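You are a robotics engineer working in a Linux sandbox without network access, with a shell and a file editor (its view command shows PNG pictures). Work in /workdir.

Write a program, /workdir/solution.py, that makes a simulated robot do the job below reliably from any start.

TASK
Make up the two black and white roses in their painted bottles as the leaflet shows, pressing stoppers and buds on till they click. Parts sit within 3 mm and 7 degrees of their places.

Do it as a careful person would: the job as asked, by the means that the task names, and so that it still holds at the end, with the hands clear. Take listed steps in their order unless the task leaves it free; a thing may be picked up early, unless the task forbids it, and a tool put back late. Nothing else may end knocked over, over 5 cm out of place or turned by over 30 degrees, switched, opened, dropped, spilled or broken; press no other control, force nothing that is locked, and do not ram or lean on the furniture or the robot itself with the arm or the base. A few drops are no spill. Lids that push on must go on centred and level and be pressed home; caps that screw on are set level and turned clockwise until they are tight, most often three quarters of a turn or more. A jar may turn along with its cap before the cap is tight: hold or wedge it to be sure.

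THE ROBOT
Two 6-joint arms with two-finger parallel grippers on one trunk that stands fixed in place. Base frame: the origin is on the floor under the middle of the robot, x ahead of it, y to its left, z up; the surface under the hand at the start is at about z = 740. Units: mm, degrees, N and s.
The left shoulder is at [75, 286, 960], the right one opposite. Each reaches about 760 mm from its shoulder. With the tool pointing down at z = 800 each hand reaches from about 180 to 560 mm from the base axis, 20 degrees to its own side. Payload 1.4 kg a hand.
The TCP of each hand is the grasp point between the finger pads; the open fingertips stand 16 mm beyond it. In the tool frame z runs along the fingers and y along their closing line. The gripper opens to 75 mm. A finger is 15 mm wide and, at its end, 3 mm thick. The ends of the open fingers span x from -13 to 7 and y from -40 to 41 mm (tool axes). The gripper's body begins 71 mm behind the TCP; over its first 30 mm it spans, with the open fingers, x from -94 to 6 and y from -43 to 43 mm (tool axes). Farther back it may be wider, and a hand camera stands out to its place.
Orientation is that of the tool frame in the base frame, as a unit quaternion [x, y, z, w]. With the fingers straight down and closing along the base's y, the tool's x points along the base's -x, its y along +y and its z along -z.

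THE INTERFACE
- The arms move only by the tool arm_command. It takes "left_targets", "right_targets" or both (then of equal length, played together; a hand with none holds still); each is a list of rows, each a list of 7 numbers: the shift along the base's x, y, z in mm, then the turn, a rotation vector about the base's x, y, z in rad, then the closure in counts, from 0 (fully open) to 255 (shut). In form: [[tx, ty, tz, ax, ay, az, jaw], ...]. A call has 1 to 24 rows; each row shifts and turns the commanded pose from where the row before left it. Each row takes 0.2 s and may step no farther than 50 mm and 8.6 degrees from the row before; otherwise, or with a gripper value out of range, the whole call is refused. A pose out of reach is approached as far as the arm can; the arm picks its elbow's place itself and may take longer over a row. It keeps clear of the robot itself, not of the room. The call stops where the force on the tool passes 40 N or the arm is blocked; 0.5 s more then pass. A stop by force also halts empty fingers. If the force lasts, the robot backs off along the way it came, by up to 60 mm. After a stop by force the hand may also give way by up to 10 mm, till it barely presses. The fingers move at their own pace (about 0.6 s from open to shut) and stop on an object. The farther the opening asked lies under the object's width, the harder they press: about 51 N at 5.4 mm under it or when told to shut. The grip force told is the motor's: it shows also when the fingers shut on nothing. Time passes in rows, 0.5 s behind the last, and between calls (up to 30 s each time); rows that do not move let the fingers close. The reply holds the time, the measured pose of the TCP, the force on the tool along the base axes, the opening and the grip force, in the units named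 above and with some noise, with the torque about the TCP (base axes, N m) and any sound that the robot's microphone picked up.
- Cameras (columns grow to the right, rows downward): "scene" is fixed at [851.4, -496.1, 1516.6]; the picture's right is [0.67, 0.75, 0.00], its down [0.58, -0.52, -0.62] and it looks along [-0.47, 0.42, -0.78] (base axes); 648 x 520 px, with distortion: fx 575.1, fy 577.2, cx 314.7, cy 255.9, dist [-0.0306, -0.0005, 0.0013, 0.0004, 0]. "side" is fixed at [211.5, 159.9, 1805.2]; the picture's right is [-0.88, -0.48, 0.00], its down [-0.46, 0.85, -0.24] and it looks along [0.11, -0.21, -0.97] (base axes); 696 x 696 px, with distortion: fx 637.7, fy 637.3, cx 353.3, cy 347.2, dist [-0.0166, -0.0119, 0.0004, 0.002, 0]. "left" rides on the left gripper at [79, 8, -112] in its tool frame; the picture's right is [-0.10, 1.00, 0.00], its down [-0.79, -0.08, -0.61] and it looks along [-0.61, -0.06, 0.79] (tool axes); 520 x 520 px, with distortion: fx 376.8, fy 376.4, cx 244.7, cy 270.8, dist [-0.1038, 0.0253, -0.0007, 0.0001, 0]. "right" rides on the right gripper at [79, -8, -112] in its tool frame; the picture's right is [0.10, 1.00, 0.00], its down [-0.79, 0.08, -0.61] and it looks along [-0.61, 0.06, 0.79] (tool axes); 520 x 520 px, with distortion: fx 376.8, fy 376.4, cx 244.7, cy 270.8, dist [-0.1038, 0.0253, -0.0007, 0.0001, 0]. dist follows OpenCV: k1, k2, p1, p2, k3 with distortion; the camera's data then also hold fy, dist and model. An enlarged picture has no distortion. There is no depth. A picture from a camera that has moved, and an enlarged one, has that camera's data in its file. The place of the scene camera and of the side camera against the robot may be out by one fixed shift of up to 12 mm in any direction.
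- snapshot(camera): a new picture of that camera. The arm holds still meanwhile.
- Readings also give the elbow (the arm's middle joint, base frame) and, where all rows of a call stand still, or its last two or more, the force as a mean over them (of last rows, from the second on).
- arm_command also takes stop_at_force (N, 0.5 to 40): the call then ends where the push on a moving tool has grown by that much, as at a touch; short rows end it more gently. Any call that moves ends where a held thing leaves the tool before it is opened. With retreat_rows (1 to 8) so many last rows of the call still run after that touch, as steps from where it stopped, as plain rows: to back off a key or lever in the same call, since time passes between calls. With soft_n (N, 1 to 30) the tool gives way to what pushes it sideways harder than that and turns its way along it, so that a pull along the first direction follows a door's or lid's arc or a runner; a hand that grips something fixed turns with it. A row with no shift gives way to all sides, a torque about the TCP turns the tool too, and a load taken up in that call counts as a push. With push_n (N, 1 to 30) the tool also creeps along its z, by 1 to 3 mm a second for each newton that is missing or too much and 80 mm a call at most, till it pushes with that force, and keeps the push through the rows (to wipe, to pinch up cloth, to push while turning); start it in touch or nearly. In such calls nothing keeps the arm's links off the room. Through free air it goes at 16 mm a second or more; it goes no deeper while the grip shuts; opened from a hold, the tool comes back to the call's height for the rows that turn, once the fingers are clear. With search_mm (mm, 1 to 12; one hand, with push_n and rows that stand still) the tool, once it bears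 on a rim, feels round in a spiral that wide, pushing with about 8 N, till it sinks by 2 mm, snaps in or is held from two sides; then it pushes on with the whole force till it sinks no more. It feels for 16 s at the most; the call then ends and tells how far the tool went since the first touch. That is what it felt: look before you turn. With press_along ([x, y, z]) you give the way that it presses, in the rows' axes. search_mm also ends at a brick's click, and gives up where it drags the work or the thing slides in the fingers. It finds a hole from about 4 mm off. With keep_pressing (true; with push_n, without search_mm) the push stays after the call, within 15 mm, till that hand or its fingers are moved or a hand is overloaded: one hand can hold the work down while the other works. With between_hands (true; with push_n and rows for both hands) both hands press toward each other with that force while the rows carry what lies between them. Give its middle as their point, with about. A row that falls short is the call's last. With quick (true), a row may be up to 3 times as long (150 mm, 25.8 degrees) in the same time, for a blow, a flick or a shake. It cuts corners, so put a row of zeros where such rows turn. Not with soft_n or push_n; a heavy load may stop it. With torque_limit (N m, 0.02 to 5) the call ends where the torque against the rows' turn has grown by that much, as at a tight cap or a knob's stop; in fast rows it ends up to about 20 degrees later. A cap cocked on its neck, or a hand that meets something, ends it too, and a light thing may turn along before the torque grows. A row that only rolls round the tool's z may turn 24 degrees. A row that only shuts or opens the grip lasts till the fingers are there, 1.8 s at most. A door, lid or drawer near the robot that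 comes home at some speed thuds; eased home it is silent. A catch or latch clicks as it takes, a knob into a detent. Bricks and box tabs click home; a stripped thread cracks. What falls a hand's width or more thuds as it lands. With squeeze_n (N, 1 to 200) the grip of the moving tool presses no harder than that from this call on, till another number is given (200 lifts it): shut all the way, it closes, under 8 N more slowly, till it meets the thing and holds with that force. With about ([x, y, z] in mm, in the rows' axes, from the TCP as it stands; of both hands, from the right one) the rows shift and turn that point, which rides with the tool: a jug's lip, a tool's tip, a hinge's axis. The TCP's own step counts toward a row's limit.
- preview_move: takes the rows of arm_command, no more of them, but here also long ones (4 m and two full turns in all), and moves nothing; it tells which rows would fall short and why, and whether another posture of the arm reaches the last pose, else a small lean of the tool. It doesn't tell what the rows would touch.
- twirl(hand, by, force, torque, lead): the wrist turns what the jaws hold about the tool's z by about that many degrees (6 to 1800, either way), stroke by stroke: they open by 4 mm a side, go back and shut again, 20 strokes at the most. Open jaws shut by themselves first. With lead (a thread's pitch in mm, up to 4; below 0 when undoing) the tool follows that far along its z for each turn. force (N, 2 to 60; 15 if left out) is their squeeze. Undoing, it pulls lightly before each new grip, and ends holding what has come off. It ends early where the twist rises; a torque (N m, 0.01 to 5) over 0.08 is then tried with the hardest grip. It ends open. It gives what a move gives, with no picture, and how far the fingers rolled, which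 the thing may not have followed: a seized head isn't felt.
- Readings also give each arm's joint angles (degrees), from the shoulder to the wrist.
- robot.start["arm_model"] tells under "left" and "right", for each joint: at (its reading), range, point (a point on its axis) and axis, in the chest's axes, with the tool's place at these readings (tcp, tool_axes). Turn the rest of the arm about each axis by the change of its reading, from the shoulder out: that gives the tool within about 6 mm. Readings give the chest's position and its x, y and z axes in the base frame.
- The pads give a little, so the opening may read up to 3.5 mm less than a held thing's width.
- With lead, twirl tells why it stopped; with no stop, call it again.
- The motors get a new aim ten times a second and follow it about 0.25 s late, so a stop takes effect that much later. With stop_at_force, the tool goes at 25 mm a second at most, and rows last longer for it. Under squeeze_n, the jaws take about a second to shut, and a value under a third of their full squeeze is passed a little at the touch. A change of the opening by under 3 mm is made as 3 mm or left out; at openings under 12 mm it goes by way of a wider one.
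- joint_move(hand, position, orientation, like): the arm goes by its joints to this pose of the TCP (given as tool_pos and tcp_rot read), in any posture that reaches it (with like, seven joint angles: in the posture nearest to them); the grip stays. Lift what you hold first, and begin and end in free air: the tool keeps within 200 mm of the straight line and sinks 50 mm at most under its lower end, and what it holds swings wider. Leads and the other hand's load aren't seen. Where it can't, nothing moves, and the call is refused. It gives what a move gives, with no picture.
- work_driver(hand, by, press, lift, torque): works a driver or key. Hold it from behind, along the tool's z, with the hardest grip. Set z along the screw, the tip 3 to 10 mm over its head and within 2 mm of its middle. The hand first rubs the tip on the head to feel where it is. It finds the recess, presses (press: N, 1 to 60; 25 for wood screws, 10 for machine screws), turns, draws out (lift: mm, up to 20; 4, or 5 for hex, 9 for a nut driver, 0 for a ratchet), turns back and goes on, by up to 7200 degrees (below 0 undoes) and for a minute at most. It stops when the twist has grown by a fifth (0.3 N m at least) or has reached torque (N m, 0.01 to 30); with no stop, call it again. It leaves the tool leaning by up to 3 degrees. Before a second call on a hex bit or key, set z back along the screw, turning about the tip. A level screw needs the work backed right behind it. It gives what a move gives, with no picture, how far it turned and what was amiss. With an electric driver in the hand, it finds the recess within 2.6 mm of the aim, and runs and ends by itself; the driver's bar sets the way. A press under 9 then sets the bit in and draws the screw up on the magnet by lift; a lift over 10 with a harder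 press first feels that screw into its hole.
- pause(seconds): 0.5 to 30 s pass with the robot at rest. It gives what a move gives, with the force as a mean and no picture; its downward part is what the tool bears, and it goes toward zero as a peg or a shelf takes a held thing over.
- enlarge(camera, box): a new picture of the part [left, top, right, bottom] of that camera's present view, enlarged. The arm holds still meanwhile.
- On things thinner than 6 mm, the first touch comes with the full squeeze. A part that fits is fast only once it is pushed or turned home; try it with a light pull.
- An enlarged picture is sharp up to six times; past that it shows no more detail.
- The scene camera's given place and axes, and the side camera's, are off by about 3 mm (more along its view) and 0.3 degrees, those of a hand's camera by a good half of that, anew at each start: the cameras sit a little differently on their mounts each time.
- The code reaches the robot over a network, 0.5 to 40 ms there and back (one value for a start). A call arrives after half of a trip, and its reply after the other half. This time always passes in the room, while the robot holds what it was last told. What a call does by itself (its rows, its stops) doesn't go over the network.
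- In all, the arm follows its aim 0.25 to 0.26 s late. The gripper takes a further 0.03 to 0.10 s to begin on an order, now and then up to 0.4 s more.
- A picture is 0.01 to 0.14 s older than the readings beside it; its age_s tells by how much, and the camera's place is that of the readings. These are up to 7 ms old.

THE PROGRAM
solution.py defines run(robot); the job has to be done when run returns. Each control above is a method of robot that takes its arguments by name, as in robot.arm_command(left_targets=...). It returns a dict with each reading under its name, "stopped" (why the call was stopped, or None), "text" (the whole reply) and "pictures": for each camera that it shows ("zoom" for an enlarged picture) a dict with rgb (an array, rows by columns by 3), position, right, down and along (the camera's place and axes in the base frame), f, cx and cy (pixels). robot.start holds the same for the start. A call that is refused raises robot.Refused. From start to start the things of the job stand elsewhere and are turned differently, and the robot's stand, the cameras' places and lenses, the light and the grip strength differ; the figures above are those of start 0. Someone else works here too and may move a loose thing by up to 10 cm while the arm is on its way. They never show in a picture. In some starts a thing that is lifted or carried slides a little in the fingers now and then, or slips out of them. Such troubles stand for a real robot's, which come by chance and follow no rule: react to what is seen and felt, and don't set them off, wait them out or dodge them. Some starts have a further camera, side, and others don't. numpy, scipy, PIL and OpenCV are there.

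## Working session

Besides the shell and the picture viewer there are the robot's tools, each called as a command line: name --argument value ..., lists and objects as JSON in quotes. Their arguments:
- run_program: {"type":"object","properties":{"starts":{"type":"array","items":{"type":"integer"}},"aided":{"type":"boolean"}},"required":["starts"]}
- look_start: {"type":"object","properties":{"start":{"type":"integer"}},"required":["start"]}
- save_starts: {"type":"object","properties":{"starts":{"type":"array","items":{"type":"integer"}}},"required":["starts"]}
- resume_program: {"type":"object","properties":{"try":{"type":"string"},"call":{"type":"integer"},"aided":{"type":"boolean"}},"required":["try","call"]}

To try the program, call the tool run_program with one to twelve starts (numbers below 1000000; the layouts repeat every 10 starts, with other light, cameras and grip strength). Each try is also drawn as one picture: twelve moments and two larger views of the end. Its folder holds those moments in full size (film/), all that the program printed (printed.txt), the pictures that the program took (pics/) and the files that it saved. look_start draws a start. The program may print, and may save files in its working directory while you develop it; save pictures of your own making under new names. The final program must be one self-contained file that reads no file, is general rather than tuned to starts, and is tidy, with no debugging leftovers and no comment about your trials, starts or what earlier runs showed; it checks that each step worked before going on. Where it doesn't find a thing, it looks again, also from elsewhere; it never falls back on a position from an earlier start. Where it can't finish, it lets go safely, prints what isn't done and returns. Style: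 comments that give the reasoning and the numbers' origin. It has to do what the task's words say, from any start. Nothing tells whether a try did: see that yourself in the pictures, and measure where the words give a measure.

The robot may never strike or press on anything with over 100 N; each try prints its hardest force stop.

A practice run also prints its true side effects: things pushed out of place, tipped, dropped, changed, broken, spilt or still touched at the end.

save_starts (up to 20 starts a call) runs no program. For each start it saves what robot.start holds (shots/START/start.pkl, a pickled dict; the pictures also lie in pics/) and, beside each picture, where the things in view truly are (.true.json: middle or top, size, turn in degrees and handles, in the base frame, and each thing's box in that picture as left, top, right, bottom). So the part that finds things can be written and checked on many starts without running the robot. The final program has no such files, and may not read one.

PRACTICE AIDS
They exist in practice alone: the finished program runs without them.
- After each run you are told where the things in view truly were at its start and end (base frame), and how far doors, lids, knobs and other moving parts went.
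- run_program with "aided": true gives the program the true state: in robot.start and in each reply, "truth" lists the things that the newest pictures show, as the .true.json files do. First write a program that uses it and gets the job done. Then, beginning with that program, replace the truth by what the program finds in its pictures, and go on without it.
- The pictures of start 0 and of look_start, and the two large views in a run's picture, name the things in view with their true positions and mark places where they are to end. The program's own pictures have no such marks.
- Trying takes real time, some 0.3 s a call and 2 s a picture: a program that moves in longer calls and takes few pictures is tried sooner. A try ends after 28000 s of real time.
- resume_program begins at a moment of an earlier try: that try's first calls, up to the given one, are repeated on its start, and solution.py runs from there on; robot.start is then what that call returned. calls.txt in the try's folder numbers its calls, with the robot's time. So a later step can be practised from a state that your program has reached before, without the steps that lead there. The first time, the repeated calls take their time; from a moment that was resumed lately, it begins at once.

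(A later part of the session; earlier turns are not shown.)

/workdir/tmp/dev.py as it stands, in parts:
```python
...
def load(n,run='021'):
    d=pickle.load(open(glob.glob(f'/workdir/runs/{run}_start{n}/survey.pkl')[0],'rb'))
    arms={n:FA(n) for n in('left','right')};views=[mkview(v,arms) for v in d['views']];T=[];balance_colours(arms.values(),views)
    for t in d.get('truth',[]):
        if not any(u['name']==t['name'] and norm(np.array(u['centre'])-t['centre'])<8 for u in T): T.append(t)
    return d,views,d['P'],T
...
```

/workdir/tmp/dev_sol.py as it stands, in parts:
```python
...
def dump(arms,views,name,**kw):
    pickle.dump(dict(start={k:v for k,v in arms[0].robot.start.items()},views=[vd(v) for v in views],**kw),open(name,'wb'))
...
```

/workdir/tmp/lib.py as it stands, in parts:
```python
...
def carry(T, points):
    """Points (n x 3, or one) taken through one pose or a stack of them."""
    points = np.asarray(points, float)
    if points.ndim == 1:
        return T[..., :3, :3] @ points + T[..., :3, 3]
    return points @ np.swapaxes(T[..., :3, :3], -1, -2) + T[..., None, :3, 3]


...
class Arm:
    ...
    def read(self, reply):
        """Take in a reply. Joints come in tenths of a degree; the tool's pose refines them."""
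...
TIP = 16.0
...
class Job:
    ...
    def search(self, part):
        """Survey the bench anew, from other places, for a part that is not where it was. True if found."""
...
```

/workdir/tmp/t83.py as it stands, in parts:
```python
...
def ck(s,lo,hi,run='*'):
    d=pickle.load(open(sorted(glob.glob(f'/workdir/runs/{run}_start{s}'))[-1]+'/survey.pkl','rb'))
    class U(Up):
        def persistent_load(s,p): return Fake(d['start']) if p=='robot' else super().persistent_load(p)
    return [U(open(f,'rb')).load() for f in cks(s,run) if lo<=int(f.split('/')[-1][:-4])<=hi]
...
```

View /workdir/tmp/b.png

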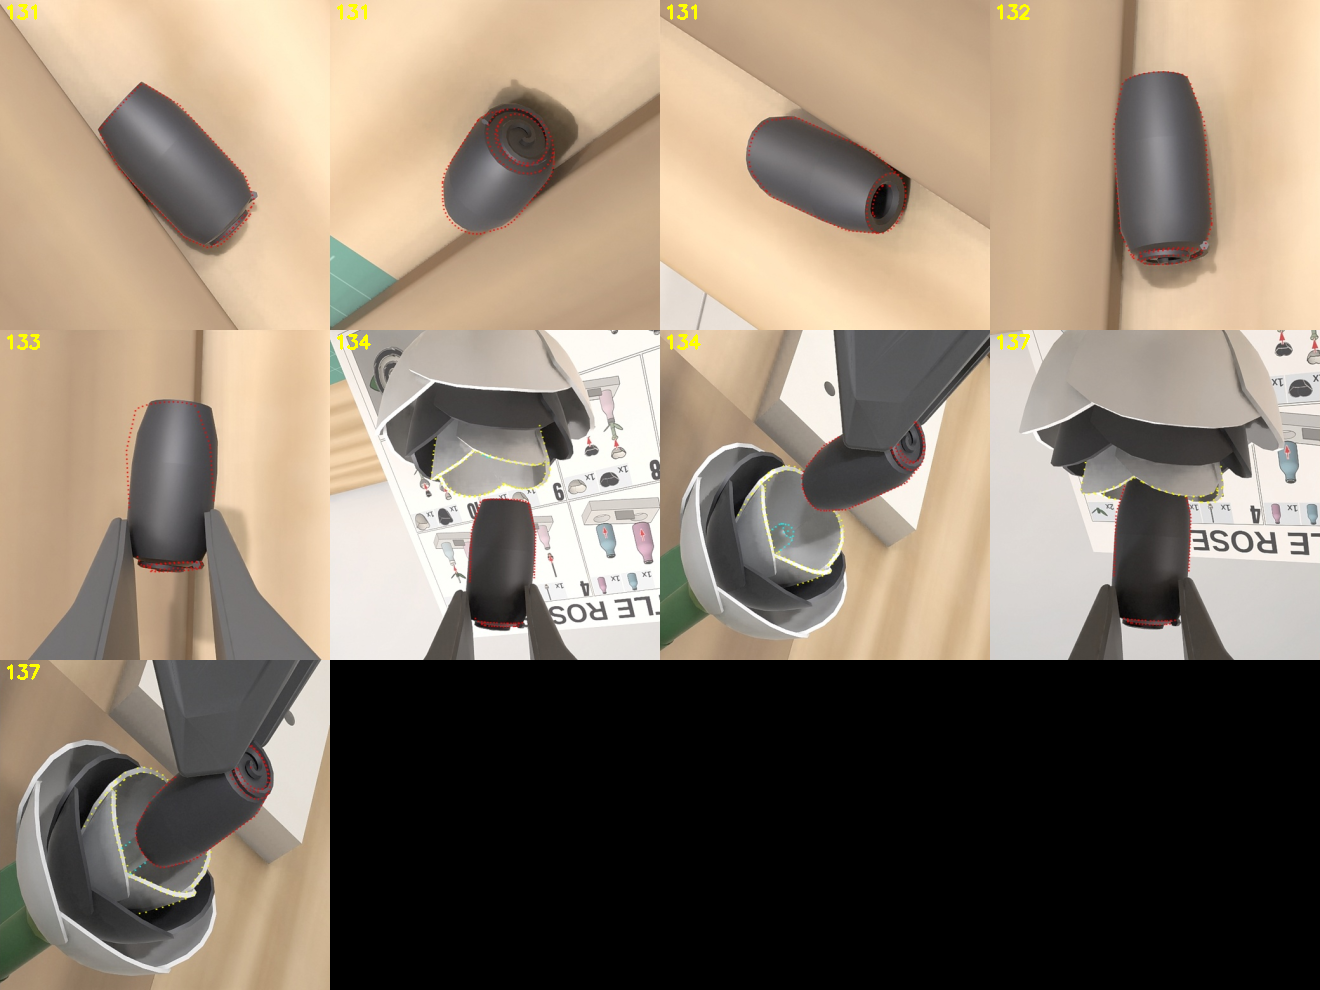

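View /workdir/tmp/c.png

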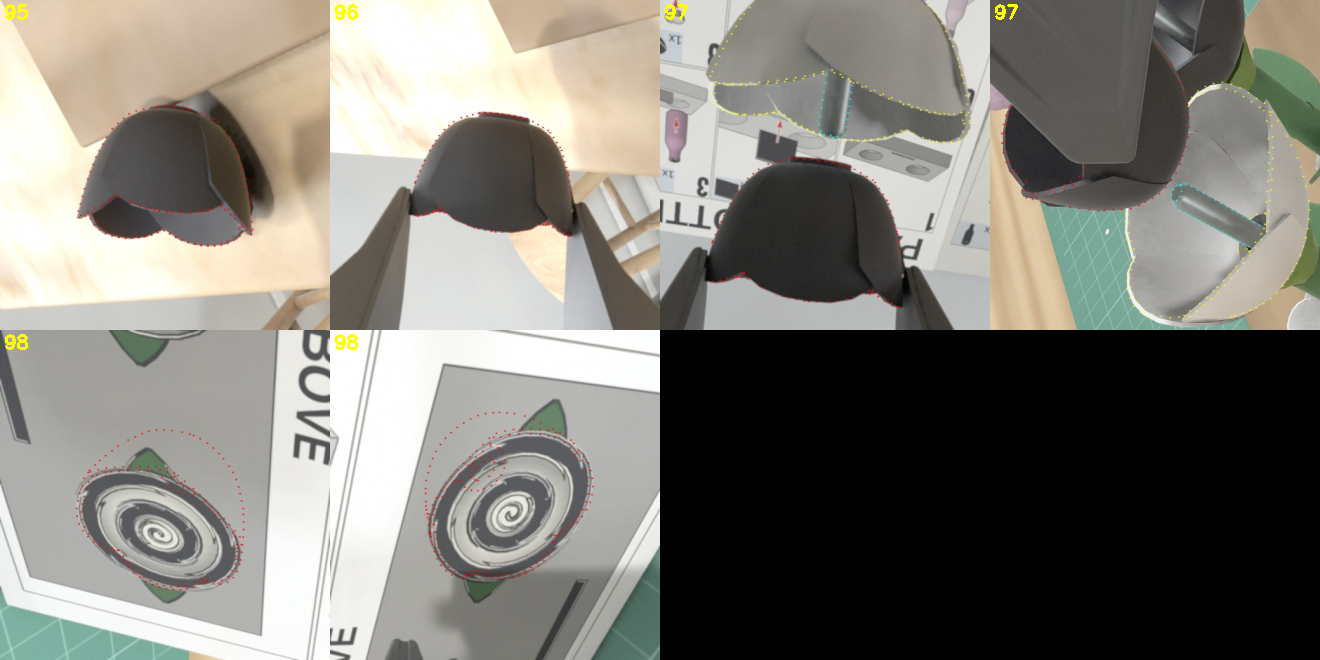

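View /workdir/tmp/d.png

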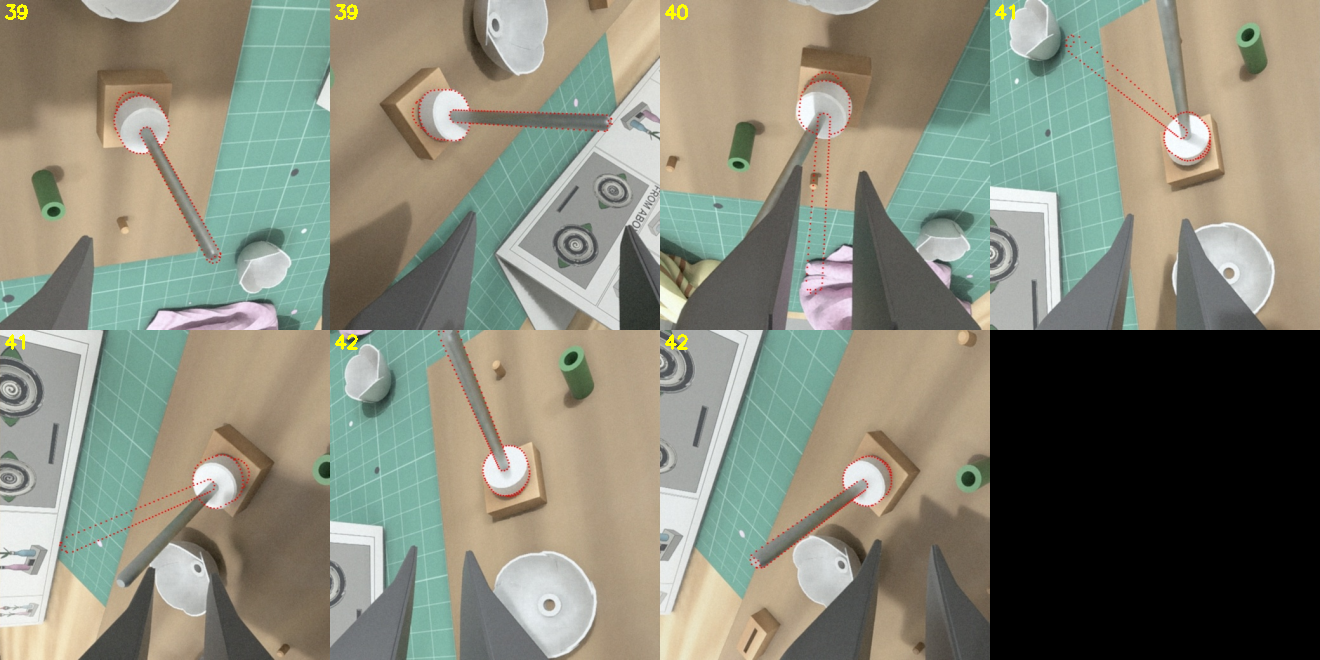

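View /workdir/tmp/a.png

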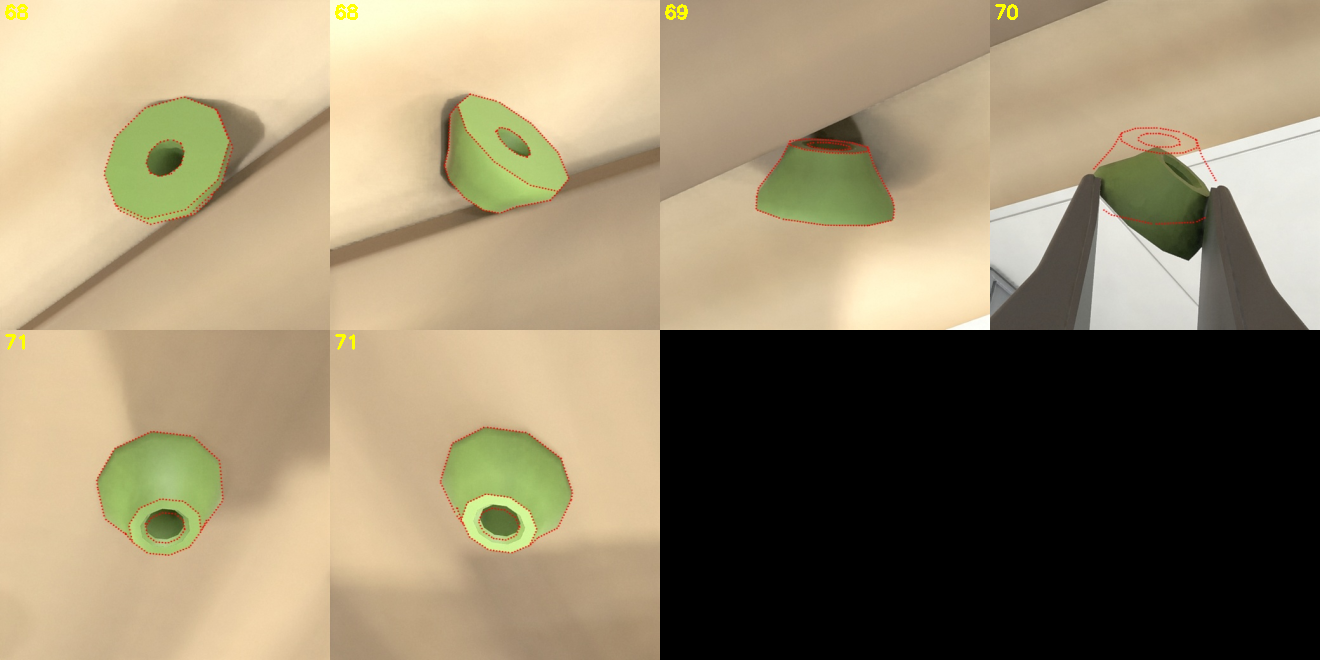

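```bash
cd /workdir; python3 - <<'EOF'
import glob,re
for d in sorted(glob.glob('runs/02[5679]_start*')+glob.glob('runs/03*_start*')):
    try: L=open(d+'/log.txt').read().split('\n')
    except: continue
    last={}
    for l in L:
        w=l.split()
        if len(w)<3: continue
        if w[2] in('plan','shut','grip','at'): last[w[2]]=l
        if w[2]=='TROUBLE' and re.search('slid in|slipped',l):
            g=lambda k,p:(re.search(p,last.get(k,''))or[0,''])[1]
            print(d[5:],w[0],re.search(r"'the (.*?)'\)",l)[1][:36].ljust(36),'>'.join(re.findall(r"'([a-z_]+)\d+'",l)[1:-3]).ljust(22),'t+%.0f'%(float(w[1])-float(last['shut'].split()[1])),'cost',g('plan',r'cost=(\S+)'),'w',g('plan',r'width=(\S+)'),'gap',g('shut',r'gap=(\S+)'),'miss',g('at',r'miss=\[([^,]*,[^,]*,[^,]*)'),'mv',g('grip',r'moved=(\S+)'))
EOF
cd tmp; python3 - <<'EOF'
from PIL import Image
ims=[Image.open(f'/workdir/runs/031_start{s}/film.png').crop(b).resize((600,600),Image.LANCZOS) for s,b in ((163,(240,720,420,900)),(153,(240,720,420,900)))]
o=Image.new('RGB',(1200,600));[o.paste(i,(600*k,0)) for k,i in enumerate(ims)];o.save('a.png')
EOF
ls ../runs/031_start163 | head -20
```

```text
calls.pkl
calls.txt
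ck
film
film.png
locals.txt
log.txt
ov
pics
printed.txt
solution.py
survey.pkl
survey1279.pkl
survey1343.pkl
survey1406.pkl
survey1471.pkl
survey1535.pkl
survey1600.pkl
survey1669.pkl
survey1734.pklTraceback (most recent call last):
  File "<stdin>", line 12, in <module>
TypeError: 'NoneType' object is not subscriptable
```

```bash
cd /workdir; cat > tmp/slips.py <<'EOF'
import glob,re
for d in sorted(glob.glob('/workdir/runs/02[5679]_start*')+glob.glob('/workdir/runs/03*_start*')):
    try: L=open(d+'/log.txt').read().split('\n')
    except: continue
    last={}
    for l in L:
        w=l.split()
        if len(w)<3: continue
        if w[2] in('plan','shut','grip','at'): last[w[2]]=l
        if w[2]=='TROUBLE' and re.search('slid in|slipped',l):
            g=lambda k,p:(re.search(p,last.get(k,''))or[0,''])[1]
            print(d[14:],w[0],l.split('the ',1)[1][:26].ljust(26),'>'.join(re.findall(r"'([a-z_]+)\d+'",l)[1:-3]).ljust(22),'t+%.0f'%(float(w[1])-float(last['shut'].split()[1])),'cost',g('plan',r'cost=(\S+)'),'w',g('plan',r'width=(\S+)'),'gap',g('shut',r'gap=(\S+)'),'miss',g('at',r'miss=\[([^,]*,[^,]*,[^,]*)'),'mv',g('grip',r'moved=(\S+)'))
EOF
python3 tmp/slips.py
```

```text
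025_start53 158 pink bottle slipped out of                        t+3 cost 50.2 w 45.4 gap 44.4 miss 0.7,0.5,-0.8 mv [-0.9,0.0,0.3,0.1,1.0,-0.2]
026_start66 1012 black bud slipped out of t take>glide             t+4 cost 38.2 w 17.0 gap 16.0 miss -0.4,-0.5,0.2 mv [-0.0,2.2,0.8,-3.5,-0.0,0.7]
026_start69 243 blue bottle slipped out of put_in>move            t+8 cost 7.8 w 45.4 gap 43.1 miss -0.6,-0.5,-0.7 mv [-0.6,0.2,0.3,0.3,-0.0,0.4]
027_start73 1364 white bud slipped out of t take>glide             t+3 cost 35.6 w 17.0 gap 15.1 miss 0.3,-0.7,0.5 mv [-0.4,-0.5,1.2,0.8,-3.5,-1.8]
029_start140 1040 white medium cup slipped o put_in>move            t+7 cost 15.5 w 42.7 gap 40.6 miss 0.4,-0.8,-0.9 mv [0.1,0.1,-0.2,0.1,0.2,0.5]
029_start141 783 black large cup slid in th put_in>move            t+8 cost 16.5 w 55.5 gap 53.0 miss -0.1,0.1,-0.5 mv [0.5,-0.0,1.4,-0.1,0.1,0.3]
029_start141 784 black large cup slipped ou back_off>glide         t+9 cost 16.5 w 55.5 gap 53.0 miss -0.1,0.1,-0.5 mv [0.5,-0.0,1.4,-0.1,0.1,0.3]
031_start150 365 blue bottle slid in the fi take>glide             t+4 cost 11.3 w 45.4 gap 43.6 miss 0.3,0.2,0.1 mv [0.5,-1.6,0.3,1.5,-0.4,-0.7]
031_start153 866 black medium cup slid in t put_in>enter>line_up   t+21 cost 76.8 w 42.7 gap 41.2 miss -0.3,-1.5,-3.3 mv [-0.5,1.3,0.3,-1.8,1.2,2.0]
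031_start153 867 black medium cup slipped o back_off>glide         t+23 cost 76.8 w 42.7 gap 41.2 miss -0.3,-1.5,-3.3 mv [-0.5,1.3,0.3,-1.8,1.2,2.0]
031_start155 214 pink bottle slipped out of put_in>move            t+6 cost 10.5 w 45.4 gap 44.4 miss -0.0,-0.6,0.1 mv [-1.6,-0.9,0.3,0.9,-1.4,-0.8]
031_start158 682 green calyx slipped out of set_aside>move         t+9 cost 34.7 w 22.1 gap 18.3 miss -0.2,-0.2,-1.0 mv [-3.9,-0.0,-2.8,-0.2,2.5,0.1]
031_start163 1213 black bud slipped out of t put_in>enter           t+47 cost 44.8 w 17.0 gap 14.8 miss -0.7,0.4,-1.1 mv [1.0,1.4,1.3,-0.7,-2.1,0.9]
031_start171 1087 white bud slipped out of t take>glide             t+4 cost 90.9 w 17.0 gap 15.8 miss 0.1,-0.2,-0.7 mv [0.7,-0.8,0.9,1.4,-2.0,-2.3]
```

View /workdir/tmp/a.png

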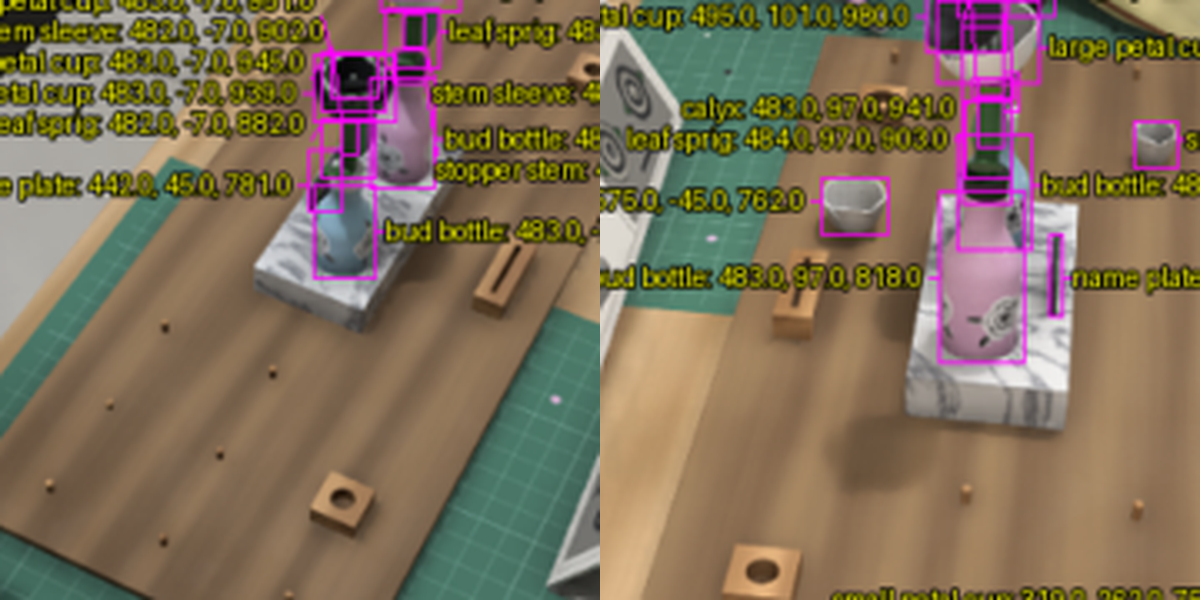

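```bash
cd /workdir/tmp; cat > t151.py <<'EOF'
import re
from t83 import *
out=[]
for d in sorted(glob.glob('/workdir/runs/02[679]_start*')+glob.glob('/workdir/runs/031_start*')):
    run,s=d.split('/')[-1].split('_start');L=[l.split() for l in open(d+'/log.txt')]
    att=[i for i,w in enumerate(L) if len(w)>2 and w[2]=='attempt']
    J=dict((c,j) for j,c in ck(int(s),0,9999,run))
    for a,b in zip(att,att[1:]):
        seg=L[a:b];txt=[' '.join(w) for w in seg];T='\n'.join(txt)
        if ' shut ' not in T or ' plan ' not in T or int(L[b][0]) not in J: continue
        pl=J[int(L[b][0])].plan;h=pl.hold;g=pl.grasp
        tip=carry(g,TIP*Z);z=g[:3,2]
        # point of the axis under the fingers' middle line
        t=np.clip(np.linalg.lstsq(np.c_[Z,-z],tip,rcond=None)[0][0],*h.heights)
        bite=(tip-t*Z)@z
        f=lambda p:re.search(p,T)[1]
        out.append(dict(run=run,s=s,c=int(L[a][0]),name=' '.join(L[a][4:]),bite=bite,re=' replan ' in T,cost=float(f(r' plan .*cost=(\S+)')),drop=f(r' plan .*drop=(\S+)'),dg=float(f(r'shut +gap=(\S+)'))-h.width,w=h.width,
          pitch=float(f(r'pitch=(\S+)')),tilt=float(f(r'inspect.*tilt=(\S+)')),slip=bool(re.search('slid in|slipped',T)),miss=f(r'at grasp +miss=\[([^,]*,[^,]*,[^,]*)')))
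pickle.dump(out,open('bites.pkl','wb'))
EOF
python3 t151.py; python3 - <<'EOF'
import pickle,numpy as np
o=pickle.load(open('/workdir/tmp/bites.pkl','rb'))
for n in sorted({(r['name'],r['w']) for r in o}):
    R=[r for r in o if (r['name'],r['w'])==n]
    print(n,len(R),'gap-w pct',np.percentile([r['dg'] for r in R],[0,2,10,50,100]).round(1))
print()
for r in o:
    if (r['bite']<2.3 and not r['re']) or r['slip'] or r['dg']<-3.2: print(r['run'],r['s'],r['c'],r['name'],'bite %.1f'%r['bite'],'re' if r['re'] else '','cost',r['cost'],r['drop'],'dg %.1f'%r['dg'],'pitch',r['pitch'],'tilt',r['tilt'],r['miss'],'SLIP' if r['slip'] else '')
EOF
```

```text
('bottle', 45.4) 129 gap-w pct [-2.6 -2.4 -2.2 -1.5 -0.8]
('bud', 17) 90 gap-w pct [-2.2 -1.6 -1.2 -1.  -0.6]
('calyx', 22.1) 95 gap-w pct [-4.1 -1.9 -1.5 -0.8  0.3]
('large cup', 55.5) 94 gap-w pct [-5.7 -5.6 -5.5 -2.3 -1.3]
('leaf sprig', 13.2) 117 gap-w pct [-13.2 -13.2  -1.9  -1.3  -0.6]
('medium cup', 42.7) 103 gap-w pct [-4.9 -4.7 -4.5 -2.4 -1.5]
('name plate', 50) 48 gap-w pct [-1.  -1.  -0.7 -0.6 -0.4]
('sleeve', 12.5) 103 gap-w pct [-1.9 -1.9 -1.7 -1.2 -0.3]
('small cup', 29.8) 96 gap-w pct [-3.6 -3.4 -3.3 -2.1 -1.1]
('stopper stem', 5.9) 96 gap-w pct [-1.1 -1.  -1.  -0.9 -0.6]

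026 53 596 leaf sprig bite 2.3  cost 32.6 None dg -13.2 pitch -76.1 tilt 73.0 0.1,-1.4,-8.2 
026 53 936 large cup bite 5.0  cost 24.4 0.5 dg -5.6 pitch -51.9 tilt 0.2 -0.5,-0.3,-0.7 
026 53 980 large cup bite 5.0  cost 16.6 0.5 dg -5.3 pitch -37.8 tilt 0.1 -0.2,0.5,-0.6 
026 53 1021 medium cup bite 5.0  cost 13.1 None dg -3.6 pitch 75.0 tilt 50.6 -0.5,0.4,-0.8 
026 53 1050 medium cup bite 5.0  cost 19.9 6.5 dg -3.6 pitch -35.9 tilt 42.0 0.1,-0.1,0.2 
026 53 1162 medium cup bite 5.0  cost 21.1 6.5 dg -4.1 pitch -33.5 tilt 0.4 -0.1,0.6,-0.9 
026 53 1300 bud bite 1.4  cost 23.5 None dg -0.8 pitch 86.2 tilt 90.1 0.2,-0.2,-0.5 
026 56 767 large cup bite 5.0  cost 13.7 0.5 dg -5.3 pitch -31.2 tilt 0.2 -0.0,0.3,0.1 
026 56 820 medium cup bite 5.0  cost 17.4 6.5 dg -3.9 pitch -26.5 tilt 0.6 0.4,0.2,0.9 
026 56 1006 bud bite 2.1  cost 37.4 0.5 dg -1.0 pitch -55.6 tilt 90.3 0.3,-0.4,-0.5 
026 60 214 bottle bite 1.1  cost 35.1 0.5 dg -2.2 pitch -67.2 tilt 90.5 -0.2,-0.2,-0.5 
026 60 1034 large cup bite 5.0  cost 16.1 0.5 dg -5.1 pitch -38.5 tilt 0.4 -0.3,-0.3,0.3 
026 60 1135 medium cup bite 5.0  cost 16.3 6.5 dg -3.4 pitch -24.3 tilt 0.4 0.4,-0.4,0.6 
026 60 1287 small cup bite 5.0  cost 26.0 8.5 dg -3.4 pitch -39.1 tilt 55.8 0.3,0.0,-0.6 
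026 61 1124 medium cup bite 5.0  cost 16.2 6.5 dg -4.1 pitch -23.2 tilt 0.1 -0.6,-0.7,0.6 
026 61 1268 bud bite 2.0  cost 62.2 0.5 dg -1.3 pitch -54.7 tilt 89.2 0.3,0.7,-0.5 
026 62 1217 medium cup bite 5.0  cost 16.1 6.5 dg -3.6 pitch -23.9 tilt 0.5 -0.1,0.7,0.7 
026 63 147 bottle bite 1.6  cost 52.7 0.5 dg -1.9 pitch -54.0 tilt 0.2 0.7,-0.1,-0.6 
026 63 773 leaf sprig bite 5.0  cost 61.1 None dg -13.2 pitch -111.5 tilt 72.7 -9.5,5.8,-15.4 
026 63 831 leaf sprig bite 0.2  cost 39.5 0.5 dg -1.3 pitch -54.5 tilt 72.8 -0.1,0.1,-0.2 
026 63 1134 large cup bite 5.0  cost 23.3 0.5 dg -5.5 pitch -50.4 tilt 0.3 -0.5,0.2,-0.8 
026 63 1293 large cup bite 5.0  cost 16.2 0.5 dg -4.4 pitch -38.5 tilt 0.2 1.0,0.1,0.1 
026 63 1332 medium cup bite 1.0  cost 65.5 4.5 dg -1.5 pitch -59.7 tilt 48.8 0.3,-1.0,-2.3 
026 63 1381 medium cup bite 5.0  cost 22.5 6.5 dg -3.6 pitch -36.6 tilt 0.2 -0.2,0.1,-0.6 
026 63 1416 small cup bite 5.0  cost 21.8 8.5 dg -3.3 pitch -30.5 tilt 0.4 0.2,0.1,-0.2 
026 63 1528 bud bite 0.7  cost 48.3 0.5 dg -1.2 pitch -68.8 tilt 89.9 0.0,-0.4,-0.2 
026 64 687 large cup bite 5.0  cost 12.9 0.5 dg -5.0 pitch -31.9 tilt 0.1 -0.2,-0.2,-0.4 
026 64 727 large cup bite 5.0  cost 20.4 0.5 dg -5.0 pitch -41.4 tilt 0.3 -0.4,0.7,-0.5 
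026 64 807 medium cup bite 5.0  cost 14.7 6.5 dg -4.1 pitch -20.7 tilt 0.3 0.0,-0.2,-0.4 
026 64 959 bud bite 0.8  cost 36.9 0.5 dg -1.3 pitch -67.2 tilt 91.1 0.3,0.1,-0.7 
026 65 540 sleeve bite 0.8  cost 25.9 None dg -1.9 pitch 84.8 tilt 90.0 -0.3,-0.2,-0.3 
026 65 561 sleeve bite 0.3  cost 54.8 0.5 dg -1.3 pitch -58.5 tilt 90.1 -0.6,-0.5,0.2 
026 65 1015 small cup bite 5.0  cost 23.6 8.5 dg -3.3 pitch -33.2 tilt 0.3 -0.7,-0.1,0.8 
026 66 856 medium cup bite 5.0  cost 20.9 6.5 dg -4.7 pitch -33.4 tilt 0.2 0.6,0.2,0.6 
026 66 945 small cup bite 5.0  cost 17.9 8.5 dg -3.3 pitch -22.2 tilt 9.5 0.5,0.5,-0.6 
026 66 991 bud bite 4.0  cost 38.2 0.5 dg -1.0 pitch -64.4 tilt 90.3 -0.4,-0.5,0.2 SLIP
026 66 1012 bud bite 2.0  cost 41.8 0.5 dg -1.5 pitch -54.9 tilt 89.9 -0.3,-1.0,-1.0 
026 67 866 large cup bite 5.0  cost 19.6 0.5 dg -5.5 pitch -45.4 tilt 0.2 -0.0,-0.8,0.3 
026 67 918 medium cup bite 5.0  cost 22.8 8.5 dg -4.9 pitch -32.6 tilt 0.4 -0.4,1.5,0.1 
026 67 1012 medium cup bite 5.0  cost 35.4 6.5 dg -4.5 pitch 31.0 tilt 41.8 0.2,0.6,0.7 
026 68 969 calyx bite 0.2  cost 39.7 None dg -1.1 pitch 71.2 tilt 60.2 0.8,0.7,-0.1 
026 68 1078 large cup bite 5.0  cost 18.6 0.5 dg -5.5 pitch -43.4 tilt 0.3 -0.3,0.4,-0.6 
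026 68 1126 large cup bite 5.0  cost 11.7 0.5 dg -5.1 pitch -29.1 tilt 0.1 -0.2,-0.9,-0.7 
026 68 1207 medium cup bite 5.0  cost 17.3 None dg -4.2 pitch -87.9 tilt 48.2 0.3,0.2,-0.2 
026 69 225 bottle bite 12.0  cost 7.8 0.5 dg -2.3 pitch -25.6 tilt 0.1 -0.6,-0.5,-0.7 SLIP
026 69 933 large cup bite 5.0  cost 20.2 0.5 dg -5.4 pitch -46.5 tilt 0.1 0.1,0.9,-0.6 
027 70 914 large cup bite 5.0  cost 16.1 0.5 dg -5.3 pitch -38.4 tilt 0.8 -0.1,-0.1,0.0 
027 71 81 name plate bite 0.3  cost 52.2 0.5 dg -1.0 pitch -33.6 tilt 0.3 0.2,0.2,-0.6 
027 71 843 medium cup bite 5.0  cost 15.9 6.5 dg -3.8 pitch -23.6 tilt 0.2 -0.1,-0.5,-0.6 
027 72 811 large cup bite 5.0  cost 14.9 0.5 dg -5.3 pitch -36.0 tilt 0.2 0.5,-0.5,0.1 
027 73 128 bottle bite 0.1  cost 41.1 None dg -1.9 pitch -54.7 tilt 0.3 0.3,-0.4,-0.5 
027 73 407 leaf sprig bite 1.9  cost 63.0 None dg -13.2 pitch -112.6 tilt 72.8 -4.9,-0.0,-9.1 
027 73 437 leaf sprig bite 2.3  cost 66.7 None dg -13.2 pitch -126.3 tilt 89.1 -3.5,2.9,-9.0 
027 73 918 large cup bite 5.0  cost 23.3 0.5 dg -5.3 pitch -50.5 tilt 0.3 -0.3,-0.6,-0.9 
027 73 997 medium cup bite 5.0  cost 11.5 None dg -3.8 pitch 56.2 tilt 51.8 0.7,-0.6,1.0 
027 73 1129 medium cup bite 5.0  cost 23.7 6.5 dg -3.8 pitch -32.5 tilt 0.4 0.5,0.7,1.0 
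027 73 1266 bud bite 0.8  cost 25.2 None dg -1.3 pitch 94.2 tilt 89.8 0.5,-0.2,-0.3 
027 73 1341 bud bite 0.7  cost 35.6 None dg -1.9 pitch 52.8 tilt 88.4 0.3,-0.7,0.5 SLIP
027 73 1364 bud bite 1.3  cost 27.1 None dg -1.1 pitch 71.1 tilt 88.8 -0.1,-0.3,-0.8 
027 74 965 large cup bite 4.8  cost 20.2 0.5 dg -5.4 pitch -40.8 tilt 0.1 -0.3,0.3,0.2 
027 74 1419 bud bite 1.2  cost 28.2 None dg -0.8 pitch -89.1 tilt 90.7 -0.6,-0.1,-0.3 
027 75 81 name plate bite 0.3  cost 74.3 0.5 dg -0.5 pitch -46.0 tilt 0.4 -0.4,0.1,0.6 
027 75 521 sleeve bite 0.9  cost 51.3 None dg -1.9 pitch -96.1 tilt 90.1 -0.5,-0.8,0.0 
027 75 562 sleeve bite 1.2  cost 47.8 0.5 dg -1.2 pitch -63.3 tilt 90.2 -0.7,1.5,-1.3 
027 75 761 large cup bite 5.0  cost 13.2 0.5 dg -4.8 pitch -32.6 tilt 0.2 0.1,-0.4,-0.0 
027 75 930 small cup bite 5.0  cost 21.9 8.5 dg -3.4 pitch -30.6 tilt 0.5 -0.1,0.3,0.3 
027 76 724 medium cup bite 5.0  cost 17.0 6.5 dg -3.5 pitch -25.6 tilt 0.3 0.2,0.2,0.8 
027 76 758 medium cup bite 5.0  cost 20.3 6.5 dg -4.5 pitch -31.7 tilt 0.3 -0.4,0.3,-0.6 
027 77 796 large cup bite 5.0  cost 20.1 0.5 dg -4.4 pitch -46.4 tilt 0.2 -0.4,-0.2,-0.1 
027 77 886 medium cup bite 4.6  cost 18.0 None dg -3.8 pitch -73.5 tilt 55.2 0.4,-0.5,-0.9 
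027 77 1020 small cup bite 5.0  cost 23.3 8.5 dg -3.3 pitch -33.3 tilt 0.3 0.1,-0.1,0.6 
027 78 629 calyx bite -0.9 re cost 42.1 None dg -4.1 pitch 74.3 tilt 60.3 -0.7,0.1,-0.5 
027 78 828 large cup bite 5.0  cost 19.5 0.5 dg -5.6 pitch -45.1 tilt 0.3 -0.1,0.1,-0.3 
027 78 1208 bud bite 1.4  cost 22.1 None dg -0.7 pitch 93.1 tilt 90.0 0.2,0.9,-0.7 
027 79 763 large cup bite 5.0  cost 21.0 0.5 dg -5.1 pitch -48.2 tilt 0.2 0.0,0.9,-0.3 
027 82 946 medium cup bite 5.0  cost 19.3 6.5 dg -3.4 pitch -30.2 tilt 0.5 0.2,-0.6,0.3 
027 83 441 leaf sprig bite 5.0  cost 75.7 None dg -13.2 pitch -108.0 tilt 72.7 -8.2,5.3,-14.2 
027 83 538 leaf sprig bite 1.6  cost 71.6 None dg -13.2 pitch -115.5 tilt 72.7 -5.2,-0.1,-8.8 
027 83 998 large cup bite 5.0  cost 24.1 0.5 dg -4.5 pitch -51.0 tilt 0.3 -0.4,-0.1,1.0 
027 83 1050 large cup bite 5.0  cost 15.4 0.5 dg -4.5 pitch -37.0 tilt 0.1 0.2,-0.7,0.4 
027 83 1229 medium cup bite 5.0  cost 24.1 6.5 dg -4.3 pitch -32.2 tilt 0.2 0.1,0.8,1.0 
027 83 1350 bud bite 2.2  cost 26.6 None dg -0.8 pitch 88.2 tilt 90.2 -0.0,-0.2,-0.4 
029 140 627 leaf sprig bite 0.2  cost 29.3 0.5 dg -1.6 pitch -26.3 tilt 0.6 0.7,0.3,0.5 
029 140 887 large cup bite 5.0  cost 15.9 0.5 dg -4.5 pitch -38.0 tilt 0.3 -0.9,0.3,-0.6 
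029 140 1017 medium cup bite 5.0  cost 15.5 6.5 dg -2.1 pitch -22.3 tilt 0.3 0.4,-0.8,-0.9 SLIP
029 140 1189 small cup bite 4.8  cost 24.2 8.5 dg -3.4 pitch -34.1 tilt 55.6 -0.6,-0.5,-0.9 
029 141 706 large cup bite 5.0  cost 15.7 0.5 dg -5.5 pitch -36.6 tilt 0.2 0.9,0.3,0.1 
029 141 764 large cup bite 5.0  cost 16.5 0.5 dg -2.5 pitch -39.2 tilt 0.4 -0.1,0.1,-0.5 SLIP
029 141 930 medium cup bite 5.0  cost 17.1 6.5 dg -3.9 pitch -25.1 tilt 0.4 0.6,-0.0,0.8 
029 142 752 leaf sprig bite 1.0  cost 26.4 0.5 dg -1.0 pitch -27.8 tilt 0.3 0.2,-0.7,-0.3 
029 142 1122 medium cup bite 5.0  cost 19.2 6.5 dg -3.9 pitch -30.1 tilt 0.2 -0.4,-0.0,-0.0 
029 143 538 leaf sprig bite 2.3  cost 73.8 None dg -1.0 pitch -111.8 tilt 72.4 0.0,-0.0,0.6 
029 143 568 leaf sprig bite 1.8  cost 45.7 None dg -1.1 pitch -68.2 tilt 90.1 -0.1,-0.1,-0.4 
029 143 590 leaf sprig bite 0.3  cost 51.4 0.5 dg -1.1 pitch -47.3 tilt 73.0 0.9,0.1,-0.2 
029 143 958 large cup bite 5.0  cost 23.7 0.5 dg -5.3 pitch -50.9 tilt 0.2 -0.4,-0.3,-0.6 
029 143 1004 large cup bite 5.0  cost 16.6 0.5 dg -4.7 pitch -38.3 tilt 0.2 -0.1,-0.3,0.1 
029 143 1171 medium cup bite 5.0  cost 24.7 6.5 dg -3.9 pitch -40.4 tilt 0.9 0.3,-0.5,-0.5 
029 143 1251 small cup bite 5.0  cost 39.7 10.5 dg -3.3 pitch -46.6 tilt 55.9 0.4,0.3,-0.8 
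029 143 1298 bud bite 1.7  cost 33.9 None dg -0.8 pitch -94.2 tilt 89.9 0.3,0.2,0.4 
029 143 1327 bud bite 0.8  cost 49.5 0.5 dg -1.0 pitch -69.8 tilt 89.2 0.3,0.4,0.7 
029 144 386 leaf sprig bite 0.1  cost 42.5 0.5 dg -0.7 pitch -39.4 tilt 0.2 -0.6,0.7,1.0 
029 144 678 large cup bite 5.0  cost 13.4 0.5 dg -5.3 pitch -30.3 tilt 0.2 -0.0,-0.4,0.0 
029 144 815 medium cup bite 4.9  cost 15.1 6.5 dg -4.7 pitch -20.3 tilt 0.4 -0.4,-0.2,-0.3 
029 145 372 leaf sprig bite 0.1  cost 30.9 0.5 dg -1.9 pitch -30.4 tilt 0.3 0.3,-0.6,0.3 
029 145 864 medium cup bite 5.0  cost 23.1 6.5 dg -4.6 pitch -37.6 tilt 0.2 0.1,0.1,0.2 
029 145 951 small cup bite 5.0  cost 26.3 8.5 dg -3.3 pitch -39.0 tilt 0.5 -0.5,0.6,0.3 
029 146 911 medium cup bite 5.0  cost 20.1 6.5 dg -4.5 pitch -31.8 tilt 0.1 0.4,-0.4,0.5 
029 146 1001 small cup bite 5.0  cost 18.1 8.5 dg -3.4 pitch -22.7 tilt 8.7 -0.5,-0.3,-0.3 
029 147 902 medium cup bite 5.0  cost 22.8 6.5 dg -4.9 pitch -36.4 tilt 0.2 -0.4,0.7,-0.6 
029 147 1229 bud bite 1.1  cost 33.4 None dg -0.8 pitch -99.3 tilt 90.0 -0.3,0.3,-0.8 
029 151 830 medium cup bite 5.0  cost 17.1 6.5 dg -4.7 pitch -25.2 tilt 0.2 0.4,-0.7,-0.2 
029 161 635 large cup bite 5.0  cost 17.1 0.5 dg -5.5 pitch -39.1 tilt 0.2 0.6,-0.7,-0.5 
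029 161 881 bud bite 1.3  cost 77.7 0.5 dg -1.2 pitch -59.6 tilt 89.7 0.2,0.4,0.6 
031 150 350 bottle bite 12.0  cost 11.3 0.5 dg -1.8 pitch -32.3 tilt 0.2 0.3,0.2,0.1 SLIP
031 150 609 leaf sprig bite 1.6  cost 26.1 0.5 dg -1.4 pitch -27.5 tilt 0.2 0.4,-0.6,0.1 
031 150 833 large cup bite 5.0  cost 16.2 0.5 dg -5.5 pitch -38.8 tilt 0.7 -0.5,-0.7,-0.4 
031 152 828 leaf sprig bite 0.5  cost 28.7 0.5 dg -1.0 pitch -23.9 tilt 0.1 0.6,0.2,-0.6 
031 152 1152 medium cup bite 5.0  cost 17.6 6.5 dg -4.3 pitch -25.8 tilt 0.6 -0.0,0.1,-0.7 
031 153 168 bottle bite 0.5  cost 77.2 None dg -1.5 pitch -57.2 tilt 0.2 -0.7,0.1,0.7 
031 153 453 leaf sprig bite 1.9  cost 106.9 None dg -0.7 pitch -108.4 tilt 72.3 0.6,0.1,-0.3 
031 153 742 large cup bite 5.0  cost 23.3 0.5 dg -5.7 pitch -49.5 tilt 0.1 -0.1,0.2,0.1 
031 153 831 medium cup bite 0.0  cost 76.8 4.5 dg -1.5 pitch -59.8 tilt 52.0 -0.3,-1.5,-3.3 SLIP
031 154 372 leaf sprig bite 1.1  cost 47.8 0.5 dg -0.8 pitch -40.9 tilt 0.2 0.4,0.2,-0.5 
031 154 645 large cup bite 5.0  cost 12.6 0.5 dg -5.3 pitch -31.3 tilt 0.4 -0.9,-0.1,0.1 
031 154 767 medium cup bite 5.0  cost 14.6 6.5 dg -4.3 pitch -20.9 tilt 0.3 -0.2,0.1,-0.9 
031 154 911 bud bite 1.3  cost 39.7 0.5 dg -1.0 pitch -60.6 tilt 90.0 -0.8,0.2,-0.9 
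031 155 196 bottle bite 12.0  cost 10.5 0.5 dg -1.0 pitch -29.2 tilt 0.2 -0.0,-0.6,0.1 SLIP
031 155 709 leaf sprig bite 1.8  cost 34.9 0.5 dg -1.2 pitch -34.3 tilt 0.4 0.2,-0.3,-0.1 
031 155 800 sleeve bite 1.7  cost 24.7 None dg -1.9 pitch -94.7 tilt 90.1 0.4,0.7,-0.5 
031 155 844 sleeve bite 1.3  cost 70.2 0.5 dg -1.2 pitch -63.0 tilt 90.0 0.8,-0.2,-0.8 
031 155 1018 large cup bite 5.0  cost 13.0 0.5 dg -5.2 pitch -32.2 tilt 0.1 -0.4,-0.1,-0.2 
031 157 699 large cup bite 5.0  cost 15.1 0.5 dg -5.1 pitch -36.5 tilt 0.3 -0.1,-0.4,-0.6 
031 157 737 large cup bite 5.0  cost 18.3 0.5 dg -5.6 pitch -42.6 tilt 0.2 0.3,-0.3,0.3 
031 157 777 medium cup bite 5.0  cost 22.3 6.5 dg -3.8 pitch -35.9 tilt 0.2 -0.2,-0.6,0.7 
031 158 512 leaf sprig bite 1.8  cost 28.2 0.5 dg -1.1 pitch -26.1 tilt 0.4 0.3,0.5,-0.6 
031 158 656 calyx bite -0.4 re cost 34.7 None dg -3.8 pitch -80.9 tilt 60.1 -0.2,-0.2,-1.0 SLIP
031 159 780 large cup bite 5.0  cost 18.2 0.5 dg -5.1 pitch -41.2 tilt 0.2 0.3,0.5,0.9 
031 159 842 large cup bite 5.0  cost 20.3 0.5 dg -5.6 pitch -46.8 tilt 0.1 0.4,-0.0,-0.8 
031 159 884 medium cup bite 5.0  cost 23.9 6.5 dg -4.5 pitch -39.5 tilt 0.4 -0.2,-0.6,-0.1 
031 163 443 leaf sprig bite 0.7  cost 95.1 None dg -1.0 pitch -113.7 tilt 72.9 -0.2,0.5,-0.5 
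031 163 466 leaf sprig bite 1.3  cost 41.6 None dg -1.4 pitch -62.2 tilt 72.7 0.3,-0.0,0.5 
031 163 771 large cup bite 5.0  cost 23.8 0.5 dg -4.6 pitch -51.1 tilt 0.3 1.0,1.0,1.2 
031 163 861 medium cup bite 5.0  cost 18.9 None dg -3.6 pitch 62.7 tilt 52.0 0.6,-0.6,0.3 
031 163 891 medium cup bite 5.0  cost 21.4 6.5 dg -4.3 pitch -33.5 tilt 42.2 -0.1,-0.0,0.4 
031 163 998 medium cup bite 5.0  cost 22.9 6.5 dg -3.9 pitch -37.5 tilt 0.2 0.6,0.5,1.0 
031 163 1113 small cup bite 5.0  cost 36.4 8.5 dg -3.6 pitch -45.4 tilt 55.9 0.1,0.3,0.2 
031 163 1153 bud bite -2.6 re cost 44.8 0.5 dg -2.2 pitch -56.4 tilt 90.3 -0.7,0.4,-1.1 SLIP
031 165 417 leaf sprig bite 1.2  cost 27.9 0.5 dg -1.7 pitch -30.0 tilt 0.2 0.2,0.1,0.9 
031 165 536 sleeve bite 2.0  cost 58.8 0.5 dg -1.0 pitch -63.4 tilt 89.6 -0.0,-0.5,-0.0 
031 165 816 medium cup bite 4.7  cost 32.7 6.5 dg -4.6 pitch -53.6 tilt 42.1 0.4,-0.0,0.4 
031 165 865 medium cup bite 5.0  cost 22.9 6.5 dg -4.6 pitch -36.5 tilt 0.3 0.4,-0.4,0.9 
031 165 954 small cup bite 5.0  cost 26.4 8.5 dg -3.6 pitch -39.6 tilt 0.4 -0.2,0.4,0.2 
031 171 854 medium cup bite 5.0  cost 16.2 6.5 dg -4.3 pitch -22.2 tilt 0.1 0.4,0.3,-0.0 
031 171 1068 bud bite 1.0  cost 90.9 0.5 dg -1.2 pitch -69.6 tilt 89.9 0.1,-0.2,-0.7 SLIP
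```

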